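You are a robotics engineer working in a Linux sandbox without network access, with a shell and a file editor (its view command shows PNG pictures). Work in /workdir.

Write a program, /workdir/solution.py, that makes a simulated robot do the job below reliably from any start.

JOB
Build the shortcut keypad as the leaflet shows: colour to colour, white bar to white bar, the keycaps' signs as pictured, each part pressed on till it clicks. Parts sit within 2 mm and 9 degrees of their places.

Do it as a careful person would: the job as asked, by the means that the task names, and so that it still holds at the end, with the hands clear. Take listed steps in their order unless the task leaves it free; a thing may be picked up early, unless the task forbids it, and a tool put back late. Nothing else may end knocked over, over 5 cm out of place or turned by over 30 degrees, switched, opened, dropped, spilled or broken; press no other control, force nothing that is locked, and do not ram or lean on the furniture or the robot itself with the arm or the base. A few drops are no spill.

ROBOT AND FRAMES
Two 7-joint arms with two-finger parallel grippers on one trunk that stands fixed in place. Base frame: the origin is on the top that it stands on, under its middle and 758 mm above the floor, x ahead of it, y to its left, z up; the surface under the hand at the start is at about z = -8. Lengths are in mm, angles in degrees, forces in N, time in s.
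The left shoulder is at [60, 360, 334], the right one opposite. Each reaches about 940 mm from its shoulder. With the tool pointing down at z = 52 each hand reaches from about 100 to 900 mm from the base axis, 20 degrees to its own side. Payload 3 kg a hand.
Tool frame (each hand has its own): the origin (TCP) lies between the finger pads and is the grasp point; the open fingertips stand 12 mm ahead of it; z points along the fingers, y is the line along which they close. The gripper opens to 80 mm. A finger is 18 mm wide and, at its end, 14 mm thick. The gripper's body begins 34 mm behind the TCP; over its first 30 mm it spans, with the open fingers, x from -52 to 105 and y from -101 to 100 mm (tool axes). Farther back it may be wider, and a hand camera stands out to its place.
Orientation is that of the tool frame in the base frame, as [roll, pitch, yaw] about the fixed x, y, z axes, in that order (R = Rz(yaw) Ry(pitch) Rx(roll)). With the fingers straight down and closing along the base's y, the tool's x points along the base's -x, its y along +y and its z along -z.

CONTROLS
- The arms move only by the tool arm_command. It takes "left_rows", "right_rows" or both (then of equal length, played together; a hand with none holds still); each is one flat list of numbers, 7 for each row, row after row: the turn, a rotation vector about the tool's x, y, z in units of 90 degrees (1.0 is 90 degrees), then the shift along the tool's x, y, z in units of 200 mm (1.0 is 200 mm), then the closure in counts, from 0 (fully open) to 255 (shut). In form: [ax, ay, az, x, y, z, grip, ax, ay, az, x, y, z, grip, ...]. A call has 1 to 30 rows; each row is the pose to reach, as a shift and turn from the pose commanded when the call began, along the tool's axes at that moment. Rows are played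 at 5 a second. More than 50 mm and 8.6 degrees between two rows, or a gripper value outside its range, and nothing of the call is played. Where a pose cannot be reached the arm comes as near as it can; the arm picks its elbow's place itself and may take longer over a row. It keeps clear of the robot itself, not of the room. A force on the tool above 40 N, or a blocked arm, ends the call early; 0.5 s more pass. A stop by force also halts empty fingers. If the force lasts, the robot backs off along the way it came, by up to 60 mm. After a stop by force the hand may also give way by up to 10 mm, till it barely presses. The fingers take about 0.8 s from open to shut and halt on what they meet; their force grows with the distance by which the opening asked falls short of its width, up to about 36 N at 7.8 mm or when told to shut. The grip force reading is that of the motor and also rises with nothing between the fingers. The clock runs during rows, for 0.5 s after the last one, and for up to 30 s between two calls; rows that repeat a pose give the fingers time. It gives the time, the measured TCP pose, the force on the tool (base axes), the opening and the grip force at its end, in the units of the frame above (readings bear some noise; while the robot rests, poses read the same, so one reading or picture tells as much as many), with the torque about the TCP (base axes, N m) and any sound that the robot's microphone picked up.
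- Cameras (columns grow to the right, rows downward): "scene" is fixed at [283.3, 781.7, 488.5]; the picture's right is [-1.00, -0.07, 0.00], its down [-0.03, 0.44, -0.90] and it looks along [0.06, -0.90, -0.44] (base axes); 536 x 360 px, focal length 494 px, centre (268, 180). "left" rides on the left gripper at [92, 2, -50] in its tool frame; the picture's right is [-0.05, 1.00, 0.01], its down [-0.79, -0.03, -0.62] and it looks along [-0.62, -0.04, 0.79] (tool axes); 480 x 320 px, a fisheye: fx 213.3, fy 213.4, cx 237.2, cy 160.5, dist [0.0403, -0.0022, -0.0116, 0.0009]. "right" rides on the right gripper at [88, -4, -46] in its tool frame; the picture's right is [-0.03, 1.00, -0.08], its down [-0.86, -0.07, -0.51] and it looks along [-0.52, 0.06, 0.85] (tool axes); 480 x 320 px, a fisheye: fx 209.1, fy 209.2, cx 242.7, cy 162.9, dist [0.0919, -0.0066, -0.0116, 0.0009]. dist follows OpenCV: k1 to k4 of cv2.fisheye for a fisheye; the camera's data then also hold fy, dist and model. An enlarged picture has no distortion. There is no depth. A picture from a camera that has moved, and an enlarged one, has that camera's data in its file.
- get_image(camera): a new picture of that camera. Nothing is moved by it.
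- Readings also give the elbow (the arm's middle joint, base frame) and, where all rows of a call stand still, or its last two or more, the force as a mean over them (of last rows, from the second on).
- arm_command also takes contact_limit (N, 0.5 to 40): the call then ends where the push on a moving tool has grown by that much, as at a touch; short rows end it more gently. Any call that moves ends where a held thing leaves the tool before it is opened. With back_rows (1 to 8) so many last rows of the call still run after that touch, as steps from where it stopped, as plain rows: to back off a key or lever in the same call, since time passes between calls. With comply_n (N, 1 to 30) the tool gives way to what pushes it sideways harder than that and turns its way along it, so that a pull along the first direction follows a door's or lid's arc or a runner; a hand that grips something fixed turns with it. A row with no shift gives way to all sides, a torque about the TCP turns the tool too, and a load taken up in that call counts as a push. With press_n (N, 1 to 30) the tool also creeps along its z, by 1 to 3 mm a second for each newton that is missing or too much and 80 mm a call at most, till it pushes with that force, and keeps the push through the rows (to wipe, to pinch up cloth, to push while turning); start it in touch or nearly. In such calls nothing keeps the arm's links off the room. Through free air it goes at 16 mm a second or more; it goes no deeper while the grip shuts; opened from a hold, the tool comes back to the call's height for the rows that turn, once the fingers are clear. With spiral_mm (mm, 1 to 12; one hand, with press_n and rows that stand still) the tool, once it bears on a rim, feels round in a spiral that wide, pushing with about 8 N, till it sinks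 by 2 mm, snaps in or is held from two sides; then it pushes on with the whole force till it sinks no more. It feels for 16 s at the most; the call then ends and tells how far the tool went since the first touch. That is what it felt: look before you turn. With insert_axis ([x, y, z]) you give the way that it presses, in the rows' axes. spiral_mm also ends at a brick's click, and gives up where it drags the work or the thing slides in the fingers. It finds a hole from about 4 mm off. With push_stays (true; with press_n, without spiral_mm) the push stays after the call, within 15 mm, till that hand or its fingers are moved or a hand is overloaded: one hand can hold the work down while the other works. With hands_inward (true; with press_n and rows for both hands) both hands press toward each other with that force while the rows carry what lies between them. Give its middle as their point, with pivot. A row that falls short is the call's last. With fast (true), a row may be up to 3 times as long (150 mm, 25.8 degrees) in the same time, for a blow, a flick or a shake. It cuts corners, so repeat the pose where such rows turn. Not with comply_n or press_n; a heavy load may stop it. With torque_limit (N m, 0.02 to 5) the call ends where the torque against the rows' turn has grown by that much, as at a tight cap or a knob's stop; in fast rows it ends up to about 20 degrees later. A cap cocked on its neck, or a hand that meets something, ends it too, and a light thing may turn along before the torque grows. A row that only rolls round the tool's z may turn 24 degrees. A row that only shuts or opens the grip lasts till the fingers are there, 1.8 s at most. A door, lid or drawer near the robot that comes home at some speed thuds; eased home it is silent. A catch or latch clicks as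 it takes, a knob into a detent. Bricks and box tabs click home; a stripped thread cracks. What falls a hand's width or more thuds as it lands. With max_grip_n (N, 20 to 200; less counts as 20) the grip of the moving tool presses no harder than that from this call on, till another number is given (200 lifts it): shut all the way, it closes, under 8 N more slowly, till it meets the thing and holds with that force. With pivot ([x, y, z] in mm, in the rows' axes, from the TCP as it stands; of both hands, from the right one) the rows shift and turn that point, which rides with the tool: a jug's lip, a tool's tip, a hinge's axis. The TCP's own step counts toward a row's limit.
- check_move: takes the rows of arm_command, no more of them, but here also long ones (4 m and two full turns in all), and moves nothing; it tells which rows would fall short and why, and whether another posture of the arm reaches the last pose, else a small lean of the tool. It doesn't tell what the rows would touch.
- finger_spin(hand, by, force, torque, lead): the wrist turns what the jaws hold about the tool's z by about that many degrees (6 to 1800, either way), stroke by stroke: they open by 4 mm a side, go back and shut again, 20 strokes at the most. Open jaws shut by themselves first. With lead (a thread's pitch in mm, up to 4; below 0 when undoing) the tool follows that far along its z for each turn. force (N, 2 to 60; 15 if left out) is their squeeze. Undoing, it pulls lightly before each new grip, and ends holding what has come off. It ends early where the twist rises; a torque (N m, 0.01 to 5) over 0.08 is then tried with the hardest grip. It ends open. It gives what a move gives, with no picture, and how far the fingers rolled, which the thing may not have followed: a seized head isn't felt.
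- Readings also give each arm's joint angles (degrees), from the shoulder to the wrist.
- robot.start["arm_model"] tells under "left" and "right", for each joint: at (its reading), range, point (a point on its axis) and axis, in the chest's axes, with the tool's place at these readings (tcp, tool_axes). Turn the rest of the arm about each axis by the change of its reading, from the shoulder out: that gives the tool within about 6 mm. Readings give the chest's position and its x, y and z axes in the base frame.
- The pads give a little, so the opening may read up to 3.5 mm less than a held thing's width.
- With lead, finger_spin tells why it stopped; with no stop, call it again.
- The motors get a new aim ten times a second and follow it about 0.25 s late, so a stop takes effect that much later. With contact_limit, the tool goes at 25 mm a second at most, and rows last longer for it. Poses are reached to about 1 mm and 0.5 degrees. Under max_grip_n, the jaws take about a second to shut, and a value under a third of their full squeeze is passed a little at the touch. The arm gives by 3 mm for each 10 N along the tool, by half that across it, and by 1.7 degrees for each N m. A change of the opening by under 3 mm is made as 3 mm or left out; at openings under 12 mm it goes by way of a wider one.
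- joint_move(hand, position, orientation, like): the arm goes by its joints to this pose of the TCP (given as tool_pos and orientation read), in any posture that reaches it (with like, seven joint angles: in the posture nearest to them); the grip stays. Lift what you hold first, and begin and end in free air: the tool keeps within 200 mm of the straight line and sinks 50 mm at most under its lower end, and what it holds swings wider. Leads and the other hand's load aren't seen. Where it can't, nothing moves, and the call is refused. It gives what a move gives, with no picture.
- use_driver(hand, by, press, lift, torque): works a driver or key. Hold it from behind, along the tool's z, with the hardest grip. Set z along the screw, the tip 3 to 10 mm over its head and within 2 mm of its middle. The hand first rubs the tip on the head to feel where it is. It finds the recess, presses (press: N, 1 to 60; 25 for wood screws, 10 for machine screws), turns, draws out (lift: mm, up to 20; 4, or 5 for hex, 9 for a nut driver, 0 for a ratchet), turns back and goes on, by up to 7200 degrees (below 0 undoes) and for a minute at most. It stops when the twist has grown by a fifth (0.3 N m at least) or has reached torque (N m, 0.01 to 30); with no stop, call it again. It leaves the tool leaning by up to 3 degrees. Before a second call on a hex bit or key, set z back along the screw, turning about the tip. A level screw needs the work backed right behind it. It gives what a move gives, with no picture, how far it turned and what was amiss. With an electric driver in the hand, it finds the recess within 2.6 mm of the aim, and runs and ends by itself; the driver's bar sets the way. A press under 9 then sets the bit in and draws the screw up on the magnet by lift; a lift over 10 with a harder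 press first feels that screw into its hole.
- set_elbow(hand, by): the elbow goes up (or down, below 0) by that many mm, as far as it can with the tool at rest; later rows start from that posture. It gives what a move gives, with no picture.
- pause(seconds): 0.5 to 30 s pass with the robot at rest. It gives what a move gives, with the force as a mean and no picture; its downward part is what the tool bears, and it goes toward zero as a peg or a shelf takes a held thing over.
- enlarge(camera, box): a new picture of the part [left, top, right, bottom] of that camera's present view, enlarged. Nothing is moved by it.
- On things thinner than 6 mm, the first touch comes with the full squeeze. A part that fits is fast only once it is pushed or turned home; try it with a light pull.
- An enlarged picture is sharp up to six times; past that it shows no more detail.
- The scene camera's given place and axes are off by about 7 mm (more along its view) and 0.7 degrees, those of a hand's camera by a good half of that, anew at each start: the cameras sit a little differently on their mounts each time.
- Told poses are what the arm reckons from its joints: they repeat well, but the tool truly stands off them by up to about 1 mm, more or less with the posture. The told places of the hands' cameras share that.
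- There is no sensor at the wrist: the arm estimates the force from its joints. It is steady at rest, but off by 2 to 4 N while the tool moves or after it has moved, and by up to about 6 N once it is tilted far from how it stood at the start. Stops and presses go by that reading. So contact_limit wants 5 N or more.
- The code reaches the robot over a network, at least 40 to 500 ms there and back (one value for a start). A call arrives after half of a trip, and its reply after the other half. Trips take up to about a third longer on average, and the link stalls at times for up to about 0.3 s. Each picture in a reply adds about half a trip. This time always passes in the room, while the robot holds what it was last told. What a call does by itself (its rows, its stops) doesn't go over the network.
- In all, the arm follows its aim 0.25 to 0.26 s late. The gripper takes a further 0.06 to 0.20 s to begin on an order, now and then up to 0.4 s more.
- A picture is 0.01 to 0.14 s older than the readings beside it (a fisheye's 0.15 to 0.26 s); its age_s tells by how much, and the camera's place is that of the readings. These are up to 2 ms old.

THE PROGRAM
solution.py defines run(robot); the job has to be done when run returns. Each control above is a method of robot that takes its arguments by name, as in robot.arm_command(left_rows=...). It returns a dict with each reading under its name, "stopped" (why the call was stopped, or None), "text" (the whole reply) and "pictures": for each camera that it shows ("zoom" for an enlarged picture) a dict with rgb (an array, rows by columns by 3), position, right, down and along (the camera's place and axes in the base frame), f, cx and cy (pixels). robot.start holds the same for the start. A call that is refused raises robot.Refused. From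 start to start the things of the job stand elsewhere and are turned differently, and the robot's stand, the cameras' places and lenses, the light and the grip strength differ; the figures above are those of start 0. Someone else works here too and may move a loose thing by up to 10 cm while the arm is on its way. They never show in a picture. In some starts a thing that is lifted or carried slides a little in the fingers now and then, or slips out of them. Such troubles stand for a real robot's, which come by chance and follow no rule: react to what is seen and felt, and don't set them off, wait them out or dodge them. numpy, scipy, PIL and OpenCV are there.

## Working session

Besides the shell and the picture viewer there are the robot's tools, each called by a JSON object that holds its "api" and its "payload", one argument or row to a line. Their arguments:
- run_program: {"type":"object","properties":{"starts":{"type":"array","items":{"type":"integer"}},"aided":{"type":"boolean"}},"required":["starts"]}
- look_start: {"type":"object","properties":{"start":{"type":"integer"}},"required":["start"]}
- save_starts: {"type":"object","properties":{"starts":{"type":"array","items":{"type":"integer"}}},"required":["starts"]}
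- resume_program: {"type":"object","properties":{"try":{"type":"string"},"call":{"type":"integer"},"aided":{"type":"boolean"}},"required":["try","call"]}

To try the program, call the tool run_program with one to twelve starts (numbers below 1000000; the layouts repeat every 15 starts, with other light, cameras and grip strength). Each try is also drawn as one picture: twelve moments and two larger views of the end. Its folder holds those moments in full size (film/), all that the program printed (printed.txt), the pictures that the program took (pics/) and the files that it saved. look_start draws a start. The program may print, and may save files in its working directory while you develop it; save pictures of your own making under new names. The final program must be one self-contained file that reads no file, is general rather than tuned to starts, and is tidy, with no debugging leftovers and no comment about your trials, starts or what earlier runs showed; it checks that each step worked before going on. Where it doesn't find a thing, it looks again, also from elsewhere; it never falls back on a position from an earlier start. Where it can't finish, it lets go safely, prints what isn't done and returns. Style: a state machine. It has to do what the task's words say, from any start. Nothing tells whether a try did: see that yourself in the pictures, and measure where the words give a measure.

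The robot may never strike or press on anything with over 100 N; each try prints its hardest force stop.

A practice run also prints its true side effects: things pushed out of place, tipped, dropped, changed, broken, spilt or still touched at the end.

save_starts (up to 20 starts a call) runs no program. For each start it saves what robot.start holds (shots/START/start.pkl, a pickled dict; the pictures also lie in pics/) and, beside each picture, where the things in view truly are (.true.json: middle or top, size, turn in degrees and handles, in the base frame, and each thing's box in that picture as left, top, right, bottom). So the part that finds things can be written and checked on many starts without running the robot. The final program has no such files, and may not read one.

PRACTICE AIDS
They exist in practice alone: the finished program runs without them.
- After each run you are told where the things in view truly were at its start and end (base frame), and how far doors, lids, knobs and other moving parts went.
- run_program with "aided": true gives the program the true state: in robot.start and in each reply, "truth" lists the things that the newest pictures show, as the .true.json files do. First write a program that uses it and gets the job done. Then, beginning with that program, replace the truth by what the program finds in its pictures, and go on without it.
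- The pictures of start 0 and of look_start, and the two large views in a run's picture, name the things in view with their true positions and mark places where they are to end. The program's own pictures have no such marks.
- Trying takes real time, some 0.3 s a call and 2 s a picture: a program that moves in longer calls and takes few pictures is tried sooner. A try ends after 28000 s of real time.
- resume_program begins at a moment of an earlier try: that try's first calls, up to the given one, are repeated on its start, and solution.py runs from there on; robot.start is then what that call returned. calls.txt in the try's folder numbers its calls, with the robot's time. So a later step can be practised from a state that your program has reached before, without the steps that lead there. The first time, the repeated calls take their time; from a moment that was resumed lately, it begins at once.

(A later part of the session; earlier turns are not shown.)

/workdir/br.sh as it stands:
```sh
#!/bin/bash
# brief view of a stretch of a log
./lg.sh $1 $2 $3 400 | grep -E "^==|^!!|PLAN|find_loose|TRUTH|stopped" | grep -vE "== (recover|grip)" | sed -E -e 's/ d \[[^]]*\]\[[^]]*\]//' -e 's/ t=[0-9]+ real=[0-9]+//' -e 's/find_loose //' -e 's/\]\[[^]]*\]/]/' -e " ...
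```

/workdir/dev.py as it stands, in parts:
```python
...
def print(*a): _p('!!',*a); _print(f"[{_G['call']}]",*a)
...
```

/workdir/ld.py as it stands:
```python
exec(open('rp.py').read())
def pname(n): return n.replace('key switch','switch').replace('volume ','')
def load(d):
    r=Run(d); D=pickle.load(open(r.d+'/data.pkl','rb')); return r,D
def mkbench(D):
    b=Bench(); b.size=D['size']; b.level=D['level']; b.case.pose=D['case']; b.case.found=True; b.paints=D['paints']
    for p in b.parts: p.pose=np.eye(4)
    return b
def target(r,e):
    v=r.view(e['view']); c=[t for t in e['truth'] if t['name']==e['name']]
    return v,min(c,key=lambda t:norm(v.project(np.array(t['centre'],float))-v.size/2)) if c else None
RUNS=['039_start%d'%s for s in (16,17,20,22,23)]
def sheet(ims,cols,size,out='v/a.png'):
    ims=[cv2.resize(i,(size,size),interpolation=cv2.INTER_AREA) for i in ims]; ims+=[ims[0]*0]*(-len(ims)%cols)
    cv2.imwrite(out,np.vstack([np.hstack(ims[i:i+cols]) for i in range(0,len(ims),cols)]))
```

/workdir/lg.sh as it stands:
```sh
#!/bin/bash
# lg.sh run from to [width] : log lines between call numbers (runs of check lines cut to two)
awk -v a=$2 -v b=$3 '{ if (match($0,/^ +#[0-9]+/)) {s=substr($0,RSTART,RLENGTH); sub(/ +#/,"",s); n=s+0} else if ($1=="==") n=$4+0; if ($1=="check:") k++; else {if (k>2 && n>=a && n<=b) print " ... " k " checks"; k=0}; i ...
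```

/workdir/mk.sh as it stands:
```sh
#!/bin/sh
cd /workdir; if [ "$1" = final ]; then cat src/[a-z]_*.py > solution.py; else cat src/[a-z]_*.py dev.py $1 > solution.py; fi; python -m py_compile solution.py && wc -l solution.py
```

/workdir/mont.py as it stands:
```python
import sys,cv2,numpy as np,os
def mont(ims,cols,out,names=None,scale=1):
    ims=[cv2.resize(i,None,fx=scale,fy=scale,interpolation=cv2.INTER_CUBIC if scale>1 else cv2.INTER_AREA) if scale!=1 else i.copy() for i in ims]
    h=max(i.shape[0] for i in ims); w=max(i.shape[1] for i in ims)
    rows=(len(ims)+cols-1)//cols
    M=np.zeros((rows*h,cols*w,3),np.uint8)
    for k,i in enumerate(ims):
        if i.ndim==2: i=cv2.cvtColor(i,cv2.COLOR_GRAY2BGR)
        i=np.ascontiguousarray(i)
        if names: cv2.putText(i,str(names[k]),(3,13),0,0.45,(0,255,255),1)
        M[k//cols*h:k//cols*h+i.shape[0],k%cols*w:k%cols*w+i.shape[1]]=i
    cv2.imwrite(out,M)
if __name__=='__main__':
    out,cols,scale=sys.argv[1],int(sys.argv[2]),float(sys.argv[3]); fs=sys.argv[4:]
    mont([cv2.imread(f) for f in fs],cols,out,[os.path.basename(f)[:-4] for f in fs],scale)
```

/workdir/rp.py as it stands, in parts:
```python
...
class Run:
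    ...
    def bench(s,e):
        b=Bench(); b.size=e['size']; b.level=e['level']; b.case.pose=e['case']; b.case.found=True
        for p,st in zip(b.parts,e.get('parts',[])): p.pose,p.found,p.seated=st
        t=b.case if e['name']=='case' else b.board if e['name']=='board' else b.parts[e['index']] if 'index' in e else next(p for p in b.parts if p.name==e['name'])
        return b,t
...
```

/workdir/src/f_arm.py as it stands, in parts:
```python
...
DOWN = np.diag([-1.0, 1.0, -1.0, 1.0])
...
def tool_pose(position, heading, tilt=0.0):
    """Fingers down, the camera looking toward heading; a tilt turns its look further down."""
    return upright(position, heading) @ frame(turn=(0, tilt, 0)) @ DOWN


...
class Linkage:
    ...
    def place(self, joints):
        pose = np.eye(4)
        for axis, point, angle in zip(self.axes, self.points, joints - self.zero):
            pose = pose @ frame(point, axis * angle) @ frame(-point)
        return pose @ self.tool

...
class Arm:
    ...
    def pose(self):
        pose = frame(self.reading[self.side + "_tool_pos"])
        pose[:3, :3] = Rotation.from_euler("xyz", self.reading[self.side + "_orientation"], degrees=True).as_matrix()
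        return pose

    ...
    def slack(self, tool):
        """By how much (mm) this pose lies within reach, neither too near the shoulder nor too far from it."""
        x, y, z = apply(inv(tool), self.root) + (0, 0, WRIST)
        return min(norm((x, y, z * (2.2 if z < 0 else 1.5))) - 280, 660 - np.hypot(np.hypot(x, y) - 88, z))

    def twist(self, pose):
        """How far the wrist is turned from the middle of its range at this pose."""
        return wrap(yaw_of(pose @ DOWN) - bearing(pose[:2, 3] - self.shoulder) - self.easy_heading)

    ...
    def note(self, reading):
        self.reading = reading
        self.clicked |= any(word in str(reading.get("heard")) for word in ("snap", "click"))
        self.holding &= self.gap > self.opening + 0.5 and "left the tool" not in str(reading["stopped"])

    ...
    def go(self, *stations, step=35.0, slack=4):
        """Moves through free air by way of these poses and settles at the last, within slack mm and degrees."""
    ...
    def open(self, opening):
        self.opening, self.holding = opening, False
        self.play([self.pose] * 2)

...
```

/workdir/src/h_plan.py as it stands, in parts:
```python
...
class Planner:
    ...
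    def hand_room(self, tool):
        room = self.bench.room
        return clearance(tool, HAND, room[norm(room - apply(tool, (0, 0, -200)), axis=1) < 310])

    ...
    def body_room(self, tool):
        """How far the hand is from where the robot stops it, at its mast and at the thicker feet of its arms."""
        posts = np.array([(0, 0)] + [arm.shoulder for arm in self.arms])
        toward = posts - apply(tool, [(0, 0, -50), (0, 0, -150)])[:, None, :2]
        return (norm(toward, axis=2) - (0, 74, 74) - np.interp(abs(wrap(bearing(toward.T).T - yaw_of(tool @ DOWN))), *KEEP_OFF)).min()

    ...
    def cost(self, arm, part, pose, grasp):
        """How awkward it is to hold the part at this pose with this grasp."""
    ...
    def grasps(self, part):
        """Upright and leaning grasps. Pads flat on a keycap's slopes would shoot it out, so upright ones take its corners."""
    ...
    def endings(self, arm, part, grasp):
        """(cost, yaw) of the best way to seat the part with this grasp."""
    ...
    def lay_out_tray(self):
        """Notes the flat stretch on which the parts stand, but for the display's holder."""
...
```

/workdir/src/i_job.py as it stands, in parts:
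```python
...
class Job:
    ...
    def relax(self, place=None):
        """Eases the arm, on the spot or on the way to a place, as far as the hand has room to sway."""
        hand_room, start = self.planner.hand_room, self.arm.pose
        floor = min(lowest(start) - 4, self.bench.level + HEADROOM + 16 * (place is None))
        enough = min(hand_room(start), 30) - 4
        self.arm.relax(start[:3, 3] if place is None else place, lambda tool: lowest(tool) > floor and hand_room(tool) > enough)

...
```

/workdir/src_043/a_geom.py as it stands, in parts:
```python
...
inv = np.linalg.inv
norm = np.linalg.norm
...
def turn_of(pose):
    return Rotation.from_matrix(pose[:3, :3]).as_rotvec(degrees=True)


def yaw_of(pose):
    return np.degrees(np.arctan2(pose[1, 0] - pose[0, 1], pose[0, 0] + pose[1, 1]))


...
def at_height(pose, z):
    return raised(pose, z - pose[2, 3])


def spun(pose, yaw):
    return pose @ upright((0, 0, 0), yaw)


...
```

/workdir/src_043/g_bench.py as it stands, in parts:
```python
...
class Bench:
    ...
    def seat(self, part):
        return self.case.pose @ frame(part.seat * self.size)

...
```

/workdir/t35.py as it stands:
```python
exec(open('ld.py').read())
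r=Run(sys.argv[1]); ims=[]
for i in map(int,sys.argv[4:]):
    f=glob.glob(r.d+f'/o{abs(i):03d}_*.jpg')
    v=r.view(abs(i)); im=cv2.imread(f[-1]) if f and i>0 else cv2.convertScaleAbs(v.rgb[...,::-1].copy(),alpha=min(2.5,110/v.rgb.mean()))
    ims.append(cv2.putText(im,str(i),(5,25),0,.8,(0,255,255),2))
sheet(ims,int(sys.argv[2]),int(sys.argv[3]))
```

```bash
cd /workdir && cat > x8.py <<'EOF'
def run(robot):
    arm=Arm(robot,'left'); rng=np.random.default_rng(0); out=[]
    for place,heading in(((311,93,120),-160),((300,-150,120),-20)):
        arm.go(tool_pose((*place[:2],250),heading),tool_pose(place,heading)); arm.relax(arm.pose[:3,3]); arm.go(tool_pose(place,heading))
        P0=arm.pose; R=P0[:3,:3]; c=np.zeros(3)
        def call(tag,*targets):
            nonlocal c
            rows=[]
            for t in targets: rows+=[0,0,0,*(R.T@(np.array(t,float)-c)/200),0]
            arm.note(robot.arm_command(left_rows=[float(v) for v in rows])); c=np.array(targets[-1],float)
            out.append((tag,c.copy(),arm.pose[:3,3]-P0[:3,3],turn_of(arm.pose@inv(P0)),arm.joints,arm.force))
        for k in range(4): call('A',c+(0,0,2),c,c)
        for k in range(8): call('B',c+(0,0,-1),c+(0,0,-1))
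        for k in range(8): t=c+(.2,0,0); call('C',t+(0,0,2),t,t)
        for k in range(8):
            t=np.r_[rng.uniform(-1,1,2),0]; call('D0',t+(0,0,2),t,t); call('D1',*[t-(0,0,z) for z in(1,2,2)])
    _pickle.dump(out,open('exp.pkl','wb'))
EOF
./mk.sh x8.py
```

```text
2058 solution.py
```

{"api": "run_program", "payload": {
  "starts": [23],
  "aided": true
}}

```text
start 23: the program ran to its end; ended at 98 s after 76 calls; force stops 0; side effects: none; picture: runs/046_start23/film.png
truly, at the start (base frame, mm): keypad case middle [333.0, 96.0, 8.0], turned 19.0 degrees; red key switch middle [216.0, -218.0, 23.0], turned -14.0 degrees; red keycap middle [315.0, -116.0, 21.0], turned -61.0 degrees; green key switch middle [247.0, -200.0, 23.0], turned 131.0 degrees; green keycap middle [220.0, -168.0, 21.0], turned 148.0 degrees; yellow key switch middle [278.0, -130.0, 23.0], turned -50.0 degrees; yellow keycap middle [255.0, -245.0, 21.0], turned 22.0 degrees; blue key switch middle [245.0, -49.0, 23.0], turned 166.0 degrees; blue keycap middle [318.0, -155.0, 21.0], turned -47.0 degrees; orange key switch middle [265.0, -97.0, 23.0], turned -34.0 degrees; orange keycap middle [237.0, -80.0, 21.0], turned 86.0 degrees; purple key switch middle [311.0, -76.0, 23.0], turned 21.0 degrees; purple keycap middle [224.0, -133.0, 21.0], turned -41.0 degrees; volume knob middle [356.0, -82.0, 23.0], turned -59.0 degrees; volume knob middle [329.0, -196.0, 23.0], turned -121.0 degrees; display middle [305.0, -244.0, 23.0], turned 76.0 degrees
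truly, at the end (base frame, mm): keypad case middle [333.0, 96.0, 8.0], turned 19.0 degrees; red key switch middle [216.0, -218.0, 23.0], turned -14.0 degrees; red keycap middle [315.0, -116.0, 21.0], turned -61.0 degrees; green key switch middle [247.0, -200.0, 23.0], turned 131.0 degrees; green keycap middle [220.0, -168.0, 21.0], turned 148.0 degrees; yellow key switch middle [278.0, -130.0, 23.0], turned -50.0 degrees; yellow keycap middle [255.0, -245.0, 21.0], turned 22.0 degrees; blue key switch middle [245.0, -49.0, 23.0], turned 166.0 degrees; blue keycap middle [318.0, -155.0, 21.0], turned -47.0 degrees; orange key switch middle [265.0, -97.0, 23.0], turned -34.0 degrees; orange keycap middle [237.0, -80.0, 21.0], turned 86.0 degrees; purple key switch middle [311.0, -76.0, 23.0], turned 21.0 degrees; purple keycap middle [224.0, -133.0, 21.0], turned -41.0 degrees; volume knob middle [356.0, -82.0, 23.0], turned -59.0 degrees; volume knob middle [329.0, -196.0, 23.0], turned -121.0 degrees; display middle [305.0, -244.0, 23.0], turned 76.0 degrees
```

```bash
cd /workdir && python - <<'EOF'
import pickle,numpy as np
np.set_printoptions(precision=1,suppress=True,linewidth=200)
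o=pickle.load(open('runs/046_start23/exp.pkl','rb'))
for k,(t,c,m,r,j,f) in enumerate(o):
    if k<36: print(t,'cmd',c,'err',m-c,'j',j-o[0][4])
print([ (t,*(m-c)[:2].round(1).tolist()) for t,c,m,r,j,f in o[36:]])
EOF
```

```text
A cmd [0. 0. 0.] err [0.  0.  0.3] j [0. 0. 0. 0. 0. 0. 0.]
A cmd [0. 0. 0.] err [ 0.1 -0.1  0.4] j [ 0.   0.   0.  -0.1  0.   0.   0. ]
A cmd [0. 0. 0.] err [0.3 0.  0.6] j [ 0.   0.   0.  -0.1  0.   0.1  0. ]
A cmd [0. 0. 0.] err [0.4 0.  0.5] j [ 0.   0.   0.  -0.1  0.   0.1  0. ]
B cmd [ 0.  0. -1.] err [0.5 0.1 0.3] j [ 0.   0.3  0.  -0.1  0.  -0.2  0. ]
B cmd [ 0.  0. -2.] err [ 0.2 -0.2  0.3] j [ 0.   0.5  0.  -0.1  0.  -0.4  0. ]
B cmd [ 0.  0. -3.] err [ 0.3 -0.2  0.3] j [ 0.   0.7  0.  -0.1  0.  -0.6  0. ]
B cmd [ 0.  0. -4.] err [ 0.2 -0.3  0.4] j [ 0.   0.9  0.  -0.1  0.  -0.8  0. ]
B cmd [ 0.  0. -5.] err [ 0.2 -0.3  0.5] j [ 0.   1.1  0.  -0.1  0.  -1.   0. ]
B cmd [ 0.  0. -6.] err [0.3 0.  0.5] j [ 0.   1.3  0.  -0.1  0.  -1.2  0. ]
B cmd [ 0.  0. -7.] err [ 0.4 -0.2  0.4] j [ 0.   1.6  0.  -0.2  0.  -1.4  0. ]
B cmd [ 0.  0. -8.] err [ 0.3 -0.4  0.4] j [-0.1  1.8  0.  -0.2  0.  -1.6  0. ]
C cmd [ 0.2  0.  -8. ] err [ 0.2 -0.5  0.6] j [-0.1  1.8  0.  -0.2  0.  -1.6  0. ]
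C cmd [ 0.4  0.  -8. ] err [ 0.1 -0.6  0.7] j [-0.1  1.7  0.  -0.2  0.  -1.5  0. ]
C cmd [ 0.6  0.  -8. ] err [ 0.6 -0.3  0.5] j [-0.1  1.8  0.  -0.3  0.  -1.6 -0.1]
C cmd [ 0.8  0.  -8. ] err [ 0.4 -0.4  0.6] j [-0.1  1.8  0.  -0.3  0.  -1.5 -0.1]
C cmd [ 1.  0. -8.] err [ 0.3 -0.5  0.7] j [-0.1  1.8  0.1 -0.3  0.  -1.5 -0.1]
C cmd [ 1.2  0.  -8. ] err [ 0.2 -0.5  0.3] j [-0.2  1.9  0.1 -0.3  0.  -1.6 -0.1]
C cmd [ 1.4  0.  -8. ] err [ 0.3 -0.5  0.6] j [-0.2  1.8  0.1 -0.4  0.  -1.5 -0.1]
C cmd [ 1.6  0.  -8. ] err [ 0.1 -0.5  0.1] j [-0.2  1.9  0.1 -0.4  0.  -1.6 -0.1]
D0 cmd [ 0.3 -0.5  0. ] err [ 0.7 -0.6  0.4] j [-0.2  0.2  0.2 -0.3  0.   0.1  0. ]
D1 cmd [ 0.3 -0.5 -2. ] err [ 0.5 -0.5  0.1] j [-0.2  0.7  0.2 -0.3  0.  -0.4  0. ]
D0 cmd [-0.9 -1.   0. ] err [ 0.9 -0.2  0.1] j [-0.2  0.2  0.3 -0.2  0.   0.   0.1]
D1 cmd [-0.9 -1.  -2. ] err [ 0.8 -0.3  0.5] j [-0.2  0.6  0.3 -0.2  0.  -0.3  0.1]
D0 cmd [0.6 0.8 0. ] err [ 0.7 -0.9  0.1] j [-0.3  0.2  0.2 -0.2  0.   0.  -0.2]
D1 cmd [ 0.6  0.8 -2. ] err [ 0.8 -0.9  0.5] j [-0.3  0.5  0.2 -0.2  0.  -0.3 -0.2]
D0 cmd [0.2 0.5 0. ] err [ 0.8 -0.6  0.5] j [-0.3  0.1  0.2 -0.2  0.   0.1 -0.1]
D1 cmd [ 0.2  0.5 -2. ] err [ 0.7 -0.7  0.2] j [-0.3  0.5  0.2 -0.2  0.  -0.4 -0.1]
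D0 cmd [0.1 0.9 0. ] err [ 0.8 -0.4  0. ] j [-0.4  0.1  0.2 -0.1  0.   0.  -0.2]
D1 cmd [ 0.1  0.9 -2. ] err [ 0.9 -0.5  0.7] j [-0.4  0.5  0.2 -0.1  0.  -0.3 -0.2]
D0 cmd [ 0.6 -1.   0. ] err [ 0.5 -0.2  0.3] j [-0.3  0.3  0.3 -0.4  0.   0.1  0. ]
D1 cmd [ 0.6 -1.  -2. ] err [ 0.7 -0.2  0.3] j [-0.3  0.7  0.3 -0.4  0.  -0.3  0. ]
D0 cmd [ 0.7 -0.9  0. ] err [ 0.7 -0.4  0.9] j [-0.4  0.2  0.4 -0.4  0.   0.2  0. ]
D1 cmd [ 0.7 -0.9 -2. ] err [ 0.5 -0.2  0.4] j [-0.4  0.7  0.4 -0.4  0.  -0.3  0. ]
D0 cmd [ 0.5 -0.6  0. ] err [ 1.  -0.7  0.2] j [-0.4  0.3  0.4 -0.4  0.   0.1  0. ]
D1 cmd [ 0.5 -0.6 -2. ] err [ 1.1 -0.7  0.3] j [-0.4  0.7  0.4 -0.4  0.  -0.3  0. ]
[('A', 0.0, 0.0), ('A', 0.0, -0.1), ('A', 0.1, -0.2), ('A', 0.1, -0.3), ('B', 0.3, -0.2), ('B', 0.3, -0.2), ('B', 0.5, -0.3), ('B', 0.3, -0.2), ('B', 0.1, 0.5), ('B', 0.1, 0.6), ('B', 0.1, 0.7), ('B', 0.3, 0.6), ('C', 0.2, 0.5), ('C', 0.0, 0.4), ('C', 0.7, 0.4), ('C', 0.6, 0.3), ('C', 0.4, 0.2), ('C', 0.2, 0.1), ('C', 0.4, 0.1), ('C', 0.2, 0.0), ('D0', 0.5, 0.5), ('D1', 0.7, 0.4), ('D0', 0.5, 0.6), ('D1', 0.6, 0.6), ('D0', 0.3, 0.4), ('D1', 0.2, 0.1), ('D0', 0.2, 0.5), ('D1', 0.3, 0.3), ('D0', 0.2, 0.7), ('D1', 0.4, 0.8), ('D0', 0.4, 0.5), ('D1', 0.5, 0.6), ('D0', 0.5, 0.2), ('D1', 0.4, 0.2), ('D0', 0.4, 0.6), ('D1', 0.5, 0.6)]
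```

```bash
cd /workdir && ./lg.sh 045_start114 296 400 150 | grep -v "settle\|CENTRE\|survey\| 3r \[.*gap 13.[0-9] $"| cut -c1-140 | head -64
```

```text
 #296 3r [300.7, 63.2, 47.6] Fz 1.8 gap 22.0 
 #297 10r {'contact_limit': 8} [300.5, 63.3, 33.3] Fz 3.2 gap 22.0 
 #298 2r [300.4, 63.3, 33.4] Fz 3.5 gap 14.6 
 #299 3r [300.6, 63.1, 56.3] Fz 0.7 gap 14.6 
== carry call 299 t=456 real=497 right purple switch
 #301 20r [200.7, 262.1, 54.3] Fz 1.5 gap 14.6 [ 68 39 9 106 -9 36 -41]
 find v80 case q=0.99 [249.61 245.67 10.97][ -0. 0. -146.1] d [ 0.31 -0.49 -0.04][-0. -0. -0.] 
 find_held v81 purple switch q=0.87 [200.34 262.21 35.7 ][ -0.6 0.2 -146.2] d [-0.08 0.07 -0.15][-0.1 -0.1 -0. ] hue 0.20 tilt 0 under 24.6
== align call 303 t=461 real=504 right purple switch
 #304 5r [200.8, 263.0, 31.2] Fz 0.2 gap 14.6 
 find v82 case q=0.99 [249.88 245.62 10.95][ -0. -0. -146.1] d [-0.19 0.19 -0.05][ 0. -0. -0.] 
 find_held v83 purple switch q=0.91 [200.54 262.99 12.62][ -0.3 -0.3 -145.7] d [ 0.07 -0.18 -0.15][ 0.2 -0.3 0.2] hue 0.03 tilt 0 under 1.6
 #307 3r [199.7, 262.4, 31.1] Fz -0.4 gap 14.6 
 #308 3r [201.4, 262.6, 31.2] Fz -0.3 gap 14.6 
 #309 3r [200.2, 263.7, 31.8] Fz 0.2 gap 14.6 
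== insert call 309 t=471 real=512 right purple switch
 #310 8r [200.6, 263.2, 28.4] Fz 9.4 gap 14.6 
 #311 4r [200.6, 263.2, 28.4] Fz 3.0 gap 14.6 
 #312 4r [200.4, 263.2, 29.5] Fz 0.2 gap 14.6 
== align call 312 t=477 real=518 right purple switch
 #313 3r [200.7, 262.7, 30.8] Fz -1.3 gap 14.6 
 find v84 case q=0.99 [249.56 245.73 10.92][ -0. -0. -146.2] d [ 0.2 -0.28 -0.09][ 0. -0. -0.] 
 find_held v85 purple switch q=0.90 [200.56 262.89 12.14][ 0.4 0.2 -146.2] d [-0.02 -0.18 -0.07][-0. 0.1 -0. ] hue 0.03 tilt 0 under 1.1
 #316 3r [200.9, 261.4, 30.9] Fz -1.0 gap 14.6 
 #317 3r [200.0, 262.0, 31.1] Fz 0.4 gap 14.6 
 #318 3r [200.9, 261.9, 30.6] Fz 0.7 gap 14.6 
== insert call 318 t=485 real=526 right purple switch
 #319 7r [200.6, 262.3, 28.0] Fz 5.2 gap 14.6 
 #320 3r [200.6, 262.3, 28.0] Fz 5.3 gap 14.6 
 #321 3r [200.6, 262.3, 28.0] Fz 1.4 gap 14.6 
 #322 4r [201.5, 261.5, 29.8] Fz 0.9 gap 14.6 
== align call 322 t=492 real=534 right purple switch
 #323 3r [199.5, 263.2, 31.2] Fz 0.9 gap 14.6 
 find v86 case q=0.99 [249.93 245.51 11.09][ 0. -0. -146.1] d [-0.19 0.4 0.09][ 0. -0. 0.] 
 find_held v87 purple switch q=0.91 [199.47 263.19 12.73][ -0.1 -0.1 -145.9] d [-0.03 -0.04 -0.05][-0. 0.1 -0.2] hue 0.02 tilt 0 under 1.7
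 #326 3r [200.8, 263.1, 31.1] Fz -0.6 gap 14.6 
 #327 3r [199.3, 263.1, 31.7] Fz 0.5 gap 14.6 
 #328 3r [199.8, 263.2, 31.0] Fz -0.3 gap 14.6 
== insert call 328 t=500 real=541 right purple switch
 #329 7r [200.1, 263.5, 29.2] Fz 7.0 gap 14.6 
 #330 3r [200.1, 263.5, 29.2] Fz 4.6 gap 14.6 
 #331 4r [200.6, 262.7, 29.4] Fz -0.7 gap 14.6 
== align call 331 t=505 real=547 right purple switch
 #332 3r [200.2, 262.5, 30.9] Fz 0.0 gap 14.6 
 find v88 case q=0.99 [249.99 245.53 10.95][ -0. -0. -146.1] d [-0.06 0.02 -0.06][ 0. -0. 0.] 
 find_held v89 purple switch q=0.91 [200.17 262.6 12.29][ -0.9 0.5 -146.3] d [ 0.05 -0.12 0.02][-0.1 -0.2 0.2] hue 0.03 tilt 1 under 1.2
 #335 3r [200.9, 263.3, 31.5] Fz 0.1 gap 14.6 
 #336 3r [201.1, 261.7, 31.3] Fz 0.6 gap 14.6 
 #337 3r [200.2, 262.6, 31.0] Fz 0.3 gap 14.6 
== insert call 337 t=513 real=554 right purple switch
 #338 7r [200.5, 262.2, 25.8] Fz 0.1 gap 14.6 
== press call 338 t=515 real=556 right purple switch
 #339 4r [200.4, 262.5, 25.5] Fz 5.3 gap 14.2 
 #340 4r [200.5, 262.6, 25.5] Fz 10.0 gap 14.2 
 #341 4r [200.5, 262.6, 25.4] Fz 14.6 gap 14.2 
 #342 4r [200.5, 262.6, 25.4] Fz 19.0 gap 14.2 
 #343 3r [200.7, 262.4, 25.0] Fz 22.0 gap 14.2 
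 #344 3r [200.6, 262.8, 24.3] Fz 22.4 gap 14.2 
 #345 8r [200.5, 262.2, 23.2] Fz 7.1 gap 14.2 ['heard: snap'] 
 #346 3r [200.4, 262.1, 23.2] Fz 2.7 gap 14.2 
 #347 2r [200.7, 260.7, 22.9] Fz 4.3 gap 24.2 
 #348 4r [200.7, 261.0, 55.6] Fz 0.9 gap 24.2 
== check call 348 t=533 real=575 right purple switch
 find v90 case q=0.99 [250.04 245.31 11.04][ -0. -0. -146.] d [0.08 0.21 0.03][-0. -0. 0.1] 
```

```bash
cd /workdir && ./lg.sh 045_start114 350 535 150 | grep -E "^==|STAND|^!!|heard|PLAN|Fz (1[5-9]|[2-9][0-9])|stopped" | sed -e 's/ t=.*//' | cut -c1-110 | head -70
```

```text
== approach call 350
 PLAN cost 3.3 right yaw 0 rest None grasp 0/12 twist 114 radius 435 hand 38 fingers [24.5 23.59]
== grip call 357
== carry call 362
== align call 368
== insert call 372
== press call 373
 #376 4r [225.8, 279.1, 27.4] Fz 17.4 gap 14.2 
 #377 4r [225.8, 279.1, 27.3] Fz 20.4 gap 14.2 
 #378 3r [225.9, 279.3, 26.8] Fz 22.6 gap 14.2 
== check call 382
 STAND orange switch 0.99 [0.31 0.18 1.44][-0. 0. -0.1]
== push call 384
 #390 4r [226.1, 274.7, 34.8] Fz 16.9 gap 0.0 
 #391 4r [226.1, 274.7, 34.7] Fz 19.4 gap 0.0 
 #392 4r [226.1, 274.7, 34.7] Fz 26.3 gap 0.0 
 #393 4r [226.0, 274.7, 34.6] Fz 30.9 gap 0.0 
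 #394 3r [226.0, 274.7, 34.6] Fz 32.0 gap 0.0 
 #395 3r [225.9, 274.6, 34.5] Fz 33.7 gap 0.0 
== check call 400
 STAND orange switch 0.82 [0.29 0.16 1.22][-0. -0. 0.2]
== push call 402
 #408 4r [226.4, 274.6, 34.7] Fz 16.4 gap 0.0 
 #409 4r [226.4, 274.6, 34.7] Fz 20.9 gap 0.0 
 #410 4r [226.4, 274.6, 34.6] Fz 25.6 gap 0.0 
 #411 4r [226.4, 274.6, 34.6] Fz 30.2 gap 0.0 
 #412 3r [226.3, 274.4, 34.4] Fz 30.7 gap 0.0 
 #413 3r [226.2, 274.4, 34.4] Fz 32.9 gap 0.0 
== check call 418
 STAND orange switch 0.89 [0.28 0.21 1.28][-0. -0. 0.]
== push call 420
 #426 4r [226.4, 275.4, 35.0] Fz 17.9 gap 0.0 
 #427 4r [226.4, 275.4, 34.9] Fz 22.5 gap 0.0 
 #428 4r [226.4, 275.4, 34.9] Fz 27.0 gap 0.0 
 #429 4r [226.3, 275.3, 34.8] Fz 30.1 gap 0.0 
 #430 3r [226.3, 275.3, 34.7] Fz 32.2 gap 0.0 
== check call 435
 STAND orange switch 0.96 [ 0.36 -0.14 1.43][-0. -0. 0.]
== push call 437
!! Setback in push: the orange switch does not click
== recover call 437
== approach call 438
 PLAN cost 5.3 right yaw 0 rest None grasp 0/-12 twist 94 radius 660 hand 99 fingers [24.5 7.51]
 STAND orange switch 1.39 [ 0.28 -0.18 1.2 ][0. 0. 0.]
== check call 453
 STAND orange switch 1.3 [ 0.27 -0.17 1.12][-0. -0. -0.]
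== push call 455
 #461 4r [226.0, 274.6, 34.9] Fz 16.8 gap 0.0 
 #462 4r [226.0, 274.6, 34.8] Fz 19.1 gap 0.0 
 #463 4r [226.0, 274.6, 34.7] Fz 23.2 gap 0.0 
 #464 4r [226.0, 274.6, 34.7] Fz 30.2 gap 0.0 
 #465 3r [225.8, 274.4, 34.5] Fz 31.3 gap 0.0 
 #466 3r [225.8, 274.4, 34.4] Fz 33.2 gap 0.0 
== check call 471
 STAND orange switch 1.11 [-0.07 -0.17 1.16][-0. -0. 0.2]
== push call 473
 #480 4r [225.9, 275.3, 34.9] Fz 18.4 gap 0.0 
 #481 4r [225.9, 275.3, 34.9] Fz 22.4 gap 0.0 
 #482 4r [225.9, 275.3, 34.8] Fz 27.1 gap 0.0 
 #483 4r [225.8, 275.2, 34.7] Fz 30.4 gap 0.0 
 #484 3r [225.7, 275.1, 34.6] Fz 34.3 gap 0.0 
== check call 489
 STAND orange switch 1.33 [ 0.1 -0.1 1.26][-0. -0. -0.1]
== push call 491
 #498 4r [227.0, 274.9, 34.9] Fz 19.3 gap 0.0 
 #499 4r [227.0, 274.9, 34.8] Fz 23.8 gap 0.0 
 #500 4r [227.0, 274.9, 34.8] Fz 28.5 gap 0.0 
 #501 3r [227.0, 274.9, 34.8] Fz 30.7 gap 0.0 
 #502 3r [226.9, 274.8, 34.7] Fz 31.3 gap 0.0 
 #503 3r [226.9, 274.8, 34.6] Fz 35.8 gap 0.0 
```

```bash
cd /workdir && grep -E "#(373|376|378|385|386|387|388|389|39[2-5]|503) " runs/045_start114/log.txt | sed -e 's/  */ /g' | cut -c1-100; echo; grep -B1 "heard: snap" runs/045_start114/log.txt | grep -v "^--" | sed -e 's/  */ /g' -e "s/\['heard: snap'\]/S/" | cut -c1-90
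```

```text
 #373 7r [225.7, 279.0, 27.6] F [1.0, 1.6, 3.1] gap 14.6 
 #376 4r [225.8, 279.1, 27.4] F [-1.3, -6.3, 17.4] gap 14.2 
 #378 3r [225.9, 279.3, 26.8] F [-1.3, -6.9, 22.6] gap 14.2 
 #385 3r [224.8, 273.5, 44.2] F [1.7, 2.6, 0.8] gap 0.0 
 #386 2r [224.8, 273.6, 44.2] F [1.7, 2.7, 0.8] gap 0.0 
 #387 10r [225.2, 274.3, 35.7] F [1.7, 3.2, 4.8] gap 0.0 
 #388 4r [225.2, 274.3, 35.4] F [1.9, 1.5, 9.3] gap 0.0 
 #389 4r [225.5, 274.5, 35.2] F [1.5, -0.6, 13.4] gap 0.0 
 #392 4r [226.1, 274.7, 34.7] F [0.0, -6.5, 26.3] gap 0.0 
 #393 4r [226.0, 274.7, 34.6] F [-0.8, -9.0, 30.9] gap 0.0 
 #394 3r [226.0, 274.7, 34.6] F [0.2, -7.3, 32.0] gap 0.0 
 #395 3r [225.9, 274.6, 34.5] F [-1.5, -7.0, 33.7] gap 0.0 
 #503 3r [226.9, 274.8, 34.6] F [0.2, -7.7, 35.8] gap 0.0 

 #129 4r [272.5, 212.3, 25.1] F [-0.1, -7.4, 18.4] gap 40.7 
 #130 3r [272.4, 211.8, 23.9] F [-0.1, -4.6, 17.0] gap 40.7 S 
 #172 4r [223.7, 228.0, 25.2] F [1.5, -3.9, 16.4] gap 14.2 
 #173 4r [223.6, 228.0, 24.1] F [1.7, -5.4, 18.3] gap 14.2 S 
 #211 3r [250.5, 245.8, 23.0] F [3.1, 4.0, 1.1] gap 14.2 
 #212 2r [250.1, 245.6, 23.0] F [1.8, 3.9, 2.1] gap 23.9 S 
 #279 4r [275.2, 267.3, 33.8] F [0.2, -3.7, 17.5] gap 0.0 
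 #280 4r [275.7, 267.1, 33.0] F [-1.5, -4.7, 19.9] gap 0.0 S 
 #344 3r [200.6, 262.8, 24.3] F [0.6, -5.0, 22.4] gap 14.2 
 #345 8r [200.5, 262.2, 23.2] F [2.5, 3.5, 7.1] gap 14.2 S 
 #531 4r [224.1, 278.4, 33.7] F [-0.6, -10.5, 29.8] gap 0.0 
 #532 3r [223.9, 278.2, 32.6] F [0.3, -8.7, 29.2] gap 0.0 S 
 #609 4r [251.7, 301.0, 33.7] F [-0.1, -8.4, 24.4] gap 0.0 
 #610 4r [251.4, 300.5, 32.7] F [-0.8, -7.3, 25.9] gap 0.0 S 
 #656 4r [219.2, 228.3, 41.8] F [-0.7, -6.3, 20.5] gap 0.0 
 #657 4r [219.1, 228.2, 41.1] F [-2.0, -6.3, 21.8] gap 0.0 S 
 #698 4r [250.1, 244.9, 31.9] F [1.2, -3.3, 11.0] gap 23.1 
 #699 4r [249.7, 244.8, 31.0] F [0.7, -4.0, 12.7] gap 23.1 S 
 #732 4r [272.2, 259.7, 32.9] F [0.9, -3.6, 16.9] gap 16.4 
 #733 4r [272.0, 259.7, 31.5] F [-1.6, -8.2, 22.1] gap 16.5 S 
 #785 4r [198.6, 258.3, 41.8] F [0.3, -6.4, 26.0] gap 0.0 
 #786 4r [198.7, 258.4, 41.1] F [0.2, -7.7, 28.3] gap 0.0 S 
 #835 4r [226.1, 276.6, 41.9] F [0.0, -6.2, 23.6] gap 0.0 
 #836 4r [226.2, 276.4, 41.0] F [-0.9, -8.0, 27.9] gap 0.0 S 
 #884 4r [252.6, 293.1, 42.0] F [-0.6, -6.8, 20.8] gap 0.0 
 #885 4r [252.5, 293.1, 41.0] F [-1.2, -7.8, 22.6] gap 0.0 S 
 #919 4r [202.6, 182.1, 33.5] F [0.0, -2.7, 10.8] gap 19.4 
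 #920 4r [202.5, 182.0, 31.7] F [-0.4, -4.4, 12.7] gap 19.4 S 
 #974 4r [167.2, 227.7, 42.1] F [2.0, -4.0, 16.9] gap 0.0 
 #975 4r [167.4, 227.7, 41.6] F [0.4, -8.4, 22.6] gap 0.0 S 
```

```bash
cd /workdir && cat > t39.py <<'EOF'
import re,glob,numpy as np,sys,pickle
np.set_printoptions(precision=2,suppress=True)
num=lambda s:np.array([float(x) for x in re.findall(r'-?\d+\.?\d*',s)])
def pf(l): m=re.findall(r'\[([^]]*)\]',l); return num(m[0]),num(m[1])
C=[];B={}
for d in sorted(sum((glob.glob('runs/'+p+'*') for p in sys.argv[1:]),[])):
    try: L=open(d+'/log.txt').read().split('\n'); V=pickle.load(open(d+'/fits.pkl','rb'))['views']
    except: continue
    miss=[]
    for i,l in enumerate(L):
        if l.startswith('== carry'): miss=[]
        if l.startswith('== insert') and 'CENTRE' in L[i-1] and 'spiral' not in L[i+2]:
            p0,F0=pf(next(x for x in L[i::-1] if re.match(r' +#\d+ \d+r',x))); p,F=pf(L[i+1]); aim=num(re.findall(r'\[([^]]*)\]',L[i-1])[0])
            nxt=next(x for x in L[i+1:] if x.startswith('=='))
            if 'press' in nxt:
                for q,dF in miss: C.append((dF,(p-q)[:2]))
                if not miss:
                    v=int(next(x for x in L[i::-1] if 'find_held' in x).split()[1][1:]); a=np.array(V[v]['pic']['along'])[:2]; a/=np.linalg.norm(a); M=np.array([a,[-a[1],a[0]]])
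                    B.setdefault(l.split()[-1],[]).append(np.r_[M@(p-aim)[:2],M@(F-F0)[:2],(F-F0)[2]])
            else: miss.append((p,F-F0))
cs=np.array([dF[:2]@e/np.linalg.norm(dF[:2])/max(np.linalg.norm(e),1e-3) for dF,e in C]); print(len(C),'cos',np.percentile(cs,[10,25,50,75,90]),'lat',np.percentile([np.linalg.norm(c[0][:2]) for c in C],[10,50,90]),'fz',np.percentile([c[0][2] for c in C],[10,50,90]),'dist',np.percentile([np.linalg.norm(c[1]) for c in C],[10,50,90]))
for k,b in B.items(): print(k,len(b),np.mean(b,0),np.std(b,0))
EOF
python t39.py 03[6-9] 04[1-5]
```

```text
59 cos [-0.46  0.19  0.81  0.96  1.  ] lat [1.79 3.28 5.18] fz [ 6.04  9.2  12.42] dist [0.36 0.85 2.2 ]
display 29 [-0.09 -0.1  -0.46  0.23  0.61] [0.25 0.29 0.76 1.15 1.07]
switch 190 [ 0.01 -0.   -0.22  0.08  2.46] [0.26 0.2  1.15 1.01 2.06]
keycap 200 [ 0.37 -0.05  0.42  0.18  4.52] [0.3  0.25 1.33 1.31 2.22]
knob 60 [0.04 0.06 0.17 0.   0.39] [0.25 0.22 0.96 0.91 0.99]
```

```bash
cd /workdir && cat > t40.py <<'EOF'
import glob,pickle,sys
exec(''.join(open(f).read() for f in sorted(glob.glob('/workdir/src/a_*.py'))))
np.set_printoptions(precision=2,suppress=True)
B={}
for d in sorted(sum((glob.glob('runs/'+p+'*') for p in sys.argv[1:]),[])):
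    try: D=pickle.load(open(d+'/fits.pkl','rb'))
    except: continue
    prev=None
    for e in D['log']:
        if e['index']<0: continue
        a=np.array(D['views'][e['view']]['pic']['along'])[:2]; a/=norm(a); dd=(e['pose']-e['guess'])[:3,3]; r=np.r_[a@dd[:2],a[0]*dd[1]-a[1]*dd[0],dd[2]]
        k=e['name'].split()[-1]
        if e['state']=='carry': B.setdefault(('carry',k),[]).append(r)
        if e['state']=='approach' and prev and prev['state']=='approach' and prev['index']==e['index']: B.setdefault(('close-far',k),[]).append(r)
        prev=e
for k,b in sorted(B.items()): print(k,len(b),np.median(b,0),np.subtract(*np.percentile(b,[84,16],axis=0))/2)
EOF
python t40.py 036 038 042 045; for k in display switch keycap knob; do cat runs/04[25]*/log.txt | grep "STAND.*$k" | sed -e 's/\[.*//' | awk '{print $NF}' | grep -v None | sort -n | awk -v k=$k '{a[NR]=$1} END{print k, a[int(NR*.1)+1],a[int(NR*.5)],a[int(NR*.8)]}'; done
```

```text
('carry', 'display') 27 [ 0.05 -0.05 -0.09] [0.54 0.43 0.31]
('carry', 'keycap') 143 [ 0.21 -0.04 -0.02] [0.5  0.47 0.34]
('carry', 'knob') 46 [-0.39 -0.02  0.2 ] [0.37 0.47 0.3 ]
('carry', 'switch') 161 [-0.28 -0.05  0.23] [0.39 0.4  0.32]
('close-far', 'display') 42 [-0.06  0.08  0.  ] [0.35 0.22 0.02]
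('close-far', 'keycap') 197 [0.24 0.05 0.  ] [0.36 0.27 0.  ]
('close-far', 'knob') 49 [0.11 0.01 0.  ] [0.29 0.19 0.  ]
('close-far', 'switch') 221 [ 0.14 -0.01  0.  ] [0.31 0.23 0.  ]
display -0.21 -0.08 0.21
switch -0.16 0.02 1.0
keycap 0.0 0.17 0.27
knob 0.01 0.16 0.42
```

```bash
cd /workdir && ./br.sh 045_start105 236 374 130 | awk '/^== /{st=$2} st!="survey" || /q=0\.[5-9]/ || /^==/' | sed 's/purple switch//' | head -70
```

```text
 v58  q=0.94 [223 -13 15] hue 0.01 tilt 0 under 3.6
 v59  q=0.94 [223 -13 15] hue 0.01 tilt 0 under 3.6
== carry call 247 right 
 #249 30r [206, 128, 55] Fz -0.2 gap 12 ['stopped in row 28 (right hand): the held thing left the tool; the commanded pose is now 
!! Setback in carry: stopped in row 28 (right hand): the held thing left the tool; the commanded pose is now the measured one
== survey call 250 right 
== approach call 259 right 
 PLAN cost 15 right yaw None rest [234 -8.22 22] grasp -11/63 twist -89 radius 522 hand 99 fingers [24 2.42]
 v65  q=0.77 [228 145 23] hue 0.01 tilt 137 under -0.3
== approach call 263 right 
 PLAN cost 28 right yaw None rest [146 -87 28] grasp 2/-40 twist 34 radius 529 hand 99 fingers [26 2.4 ]
 v66  q=0.77 [229 145 23] hue 0.08 tilt 137 under -0.3
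 v67  q=0.78 [229. 145 23] hue 0.00 tilt 137 under -0.3
 #274 2r [222, 143, 27] Fz -0.7 gap 15 ['stopped in row 2 (right hand): the held thing left the tool; the commanded pose is now th
== set_down call 276 right 
== approach call 282 right 
 PLAN cost 7.9 right yaw None rest [235 -9.75 20] grasp -40/81 twist 98 radius 296 hand 99 fingers [30 15]
 v68  q=0.49 [152 -77 24] hue 0.00 tilt 77 under 6.1
!! Setback in approach: the  is not where it was
== survey call 294 right 
 v71  q=0.64 [142 -84 21] hue 0.14 tilt 90 under 1.7
 v74  q=0.69 [142 -83 23] hue 0.15 tilt 90 under 3.6
== approach call 311 right 
 PLAN cost 12 right yaw None rest [234 -11 19 ] grasp -12/71 twist 78 radius 297 hand 99 fingers [25 16]
 v75  q=0.86 [142 -83 23] hue 0.01 tilt 90 under 3.6
 v76  q=0.56 [146 -79 18] hue 0.02 tilt 78 under -0.3
== approach call 321 right 
 PLAN cost 4.8 right yaw None rest [236 -12 17] grasp 1/66 twist -94 radius 285 hand 99 fingers [19 1.91]
 v77  q=0.76 [142 -84 23] hue 0.06 tilt 90 under 3.6
== approach call 326 right 
 PLAN cost 12 right yaw None rest [234 -11 19] grasp -12/71 twist 78 radius 296 hand 99 fingers [25 17]
 v78  q=0.51 [146 -79 19] hue 0.01 tilt 90 under -0.3
!! Setback in approach: the  is not where it was
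== survey call 335 right 
 v80  q=0.70 [141 -83 23] hue 0.00 tilt 90 under 3.6
 v86  q=0.56 [197 134 26] hue 0.00 tilt 79 under 8.4
== approach call 347 right 
 PLAN cost 13 right yaw None rest [238 -11 19] grasp 12/71 twist 108 radius 298 hand 99 fingers [25 16]
 v87  q=0.86 [142 -83 23] hue 0.01 tilt 90 under 3.6
 v88  q=0.46 [153 -78 23. ] hue 0.15 tilt 90 under 3.6
!! Setback in approach: the  is not where it was
== survey call 357 right 
 v90  q=0.70 [141 -83 26] hue 0.00 tilt 90 under 7.5
== finish call 370 right 
!! Not fitted: , orange switch, blue switch, yellow keycap, green keycap, red keycap, purple keycap, orange keycap, b
```

```bash
cd /workdir && python t35.py 045_start105 3 400 68 75 76 77 78 88
```

```text
(no output)
```

View /workdir/v/a.png

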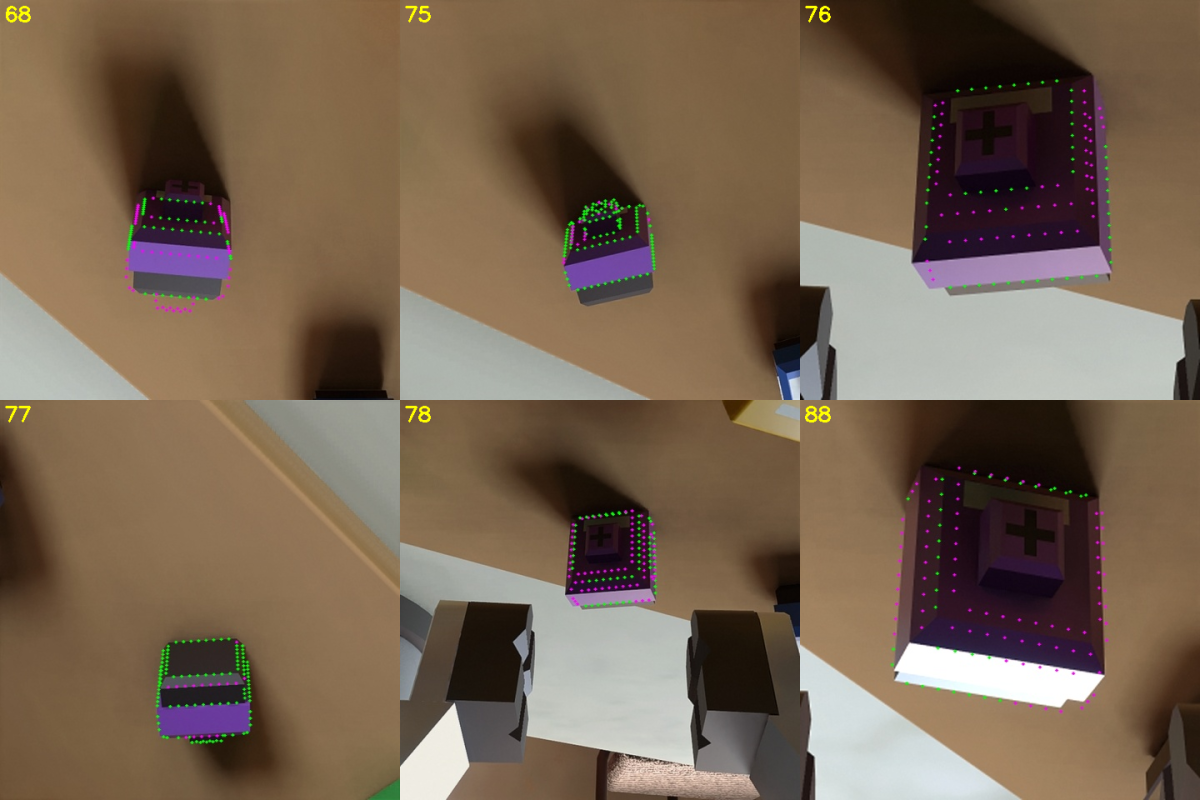

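```bash
cd /workdir && cat rp.py | head -30; cat > t41.py <<'EOF'
exec(open('ld.py').read())
import types
r=Run(sys.argv[1]); s=int(sys.argv[1].split('start')[1])%15
e=next(e for e in r.log if e['state']=='approach' and e['view']>=int(sys.argv[2])); b,t=r.bench(e); b.board.pose=next(x for x in r.log if x['name']=='board')['pose']; b.room=np.load(r.d+'/room.npy')
st=pickle.load(open(f'shots/{s}/start.pkl','rb')); arms=[Arm(types.SimpleNamespace(start=st),x) for x in('left','right')]; P=Planner(b,arms); P.lay_out_tray()
print(t.name,b.seat(t)[:3,3])
for arm in arms:
    for g in P.grasps(t):
        c,y=P.endings(arm,t,g); a,z=t.pose@g,spun(b.seat(t),y)@g
        f=lambda x:f'tw {arm.twist(x):4.0f} slack {arm.slack(at_height(x,b.level+44)):4.0f} body {P.body_room(x):4.0f} hand {P.hand_room(x):3.0f}'
        print(arm.side[0],f'{yaw_of(g@DOWN):4.0f}/{np.degrees(np.arcsin(g[2,0])):3.0f} pick {P.cost(arm,t,t.pose,g):5.1f}',f(a),f'| end {c:5.1f}',f(z))
EOF
python t41.py 045_start108 0
```

```text
import glob,pickle,time,sys
for _f in sorted(glob.glob('src/[a-h]_*.py')): exec(open(_f).read())
from mont import mont
np.set_printoptions(precision=2,suppress=True,linewidth=200)
def show(p): return f'{p[:3,3]}{turn_of(p).round(1)}'
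class Run:
    def __init__(s,d):
        s.d=glob.glob('runs/'+d+'*')[0]; D=pickle.load(open(s.d+'/fits.pkl','rb')); s.log=D['log']; s.V=D['views']; s.files=sorted(glob.glob(s.d+'/pics/*_zoom.png'),key=lambda f:int(f.split('/')[-1].split('_')[0]))
        s.files=s.files[-len(s.V):]
    def view(s,i):
        v=s.V[i]; m=Mount(v['told']); m.true=v['true']; pic=dict(v['pic']); pic['rgb']=cv2.imread(s.files[i-1])[...,::-1]
        w=View(pic,m,v['gap']); w.id=i; return w
    def bench(s,e):
        b=Bench(); b.size=e['size']; b.level=e['level']; b.case.pose=e['case']; b.case.found=True
        for p,st in zip(b.parts,e.get('parts',[])): p.pose,p.found,p.seated=st
        t=b.case if e['name']=='case' else b.board if e['name']=='board' else b.parts[e['index']] if 'index' in e else next(p for p in b.parts if p.name==e['name'])
        return b,t
def overlay(view,shape,pose,blockers=(),text=None):
    im=cv2.convertScaleAbs(view.rgb[...,::-1].copy(),alpha=min(2.5,100/view.rgb.mean()))
    o=Outline(view,shape,pose,blockers); o.snap(max(2,.4*o.px_per_mm))
    e=abs(((o.pixels-o.targets)*o.normals).sum(1))
    for u,f,k in zip(o.pixels,o.found,e): cv2.circle(im,(int(u[0]*16),int(u[1]*16)),20 if o.px_per_mm>4 else 10,(0,255,0) if f and k<max(.7,.17*o.px_per_mm) else (255,0,255),-1,cv2.LINE_AA,4)
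    if text: cv2.putText(im,text,(3,14),0,.5,(0,255,255),1)
    return im
display [ 220.61 -213.78    6.98]
l    0/  0 pick 206.3 tw -150 slack -171 body  211 hand   8 | end   0.4 tw -141 slack  147 body   29 hand  99
l    0/ 12 pick 137.3 tw -150 slack -132 body  194 hand   4 | end   0.7 tw -141 slack  185 body   38 hand  99
l    0/-12 pick 303.8 tw -150 slack -214 body  218 hand  11 | end   3.1 tw -141 slack  103 body    5 hand  99
l   90/  0 pick 205.7 tw  -60 slack -171 body  244 hand  -6 | end   0.0 tw  -51 slack  147 body   58 hand  99
l   90/ 12 pick 187.5 tw  -60 slack -161 body  215 hand  15 | end   0.3 tw  -50 slack  149 body   29 hand  99
l   90/-12 pick 232.1 tw  -60 slack -183 body  255 hand -16 | end   0.8 tw  -51 slack  141 body   68 hand  99
l  180/  0 pick 205.7 tw   30 slack -171 body  208 hand   9 | end   0.0 tw   39 slack  147 body   32 hand  99
l  180/ 12 pick 302.7 tw   30 slack -214 body  215 hand  12 | end   1.6 tw   39 slack  103 body    9 hand  99
l  180/-12 pick 137.2 tw   30 slack -132 body  190 hand   6 | end   0.8 tw   39 slack  185 body   41 hand  99
l  -90/  0 pick 205.8 tw  120 slack -171 body  201 hand  57 | end   1.3 tw  129 slack  147 body   21 hand  99
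l  -90/ 12 pick 231.7 tw  120 slack -183 body  211 hand  48 | end   1.5 tw  129 slack  141 body   29 hand  99
l  -90/-12 pick 188.1 tw  120 slack -161 body  173 hand  69 | end  15.0 tw  130 slack  149 body    0 hand  99
r    0/  0 pick   4.1 tw   71 slack  151 body  211 hand   8 | end  17.6 tw   13 slack  -14 body   29 hand  99
r    0/ 12 pick   6.6 tw   71 slack  159 body  194 hand   4 | end  17.9 tw   12 slack  -14 body   38 hand  99
r    0/-12 pick   3.2 tw   71 slack  154 body  218 hand  11 | end  18.3 tw   13 slack   -8 body    5 hand  99
r   90/  0 pick  69.0 tw  161 slack  151 body  244 hand  -6 | end  17.6 tw  103 slack  -14 body   58 hand  99
r   90/ 12 pick   4.0 tw  161 slack  180 body  215 hand  15 | end  13.5 tw  103 slack   -0 body   29 hand  99
r   90/-12 pick  88.8 tw  161 slack  169 body  255 hand -16 | end  16.7 tw  103 slack   -9 body   68 hand  99
r  180/  0 pick   3.3 tw -109 slack  151 body  208 hand   9 | end  25.0 tw -167 slack  -14 body   32 hand  99
r  180/ 12 pick   2.7 tw -109 slack  154 body  215 hand  12 | end  24.2 tw -167 slack   -8 body    9 hand  99
r  180/-12 pick   5.8 tw -109 slack  159 body  190 hand   6 | end  26.1 tw -168 slack  -14 body   41 hand  99
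r  -90/  0 pick   0.0 tw  -19 slack  151 body  201 hand  57 | end  18.7 tw  -77 slack  -14 body   21 hand  99
r  -90/ 12 pick   0.3 tw  -19 slack  169 body  211 hand  48 | end  17.2 tw  -77 slack   -9 body   29 hand  99
r  -90/-12 pick   0.8 tw  -19 slack  180 body  173 hand  69 | end  28.0 tw  -77 slack   -0 body    0 hand  99
```

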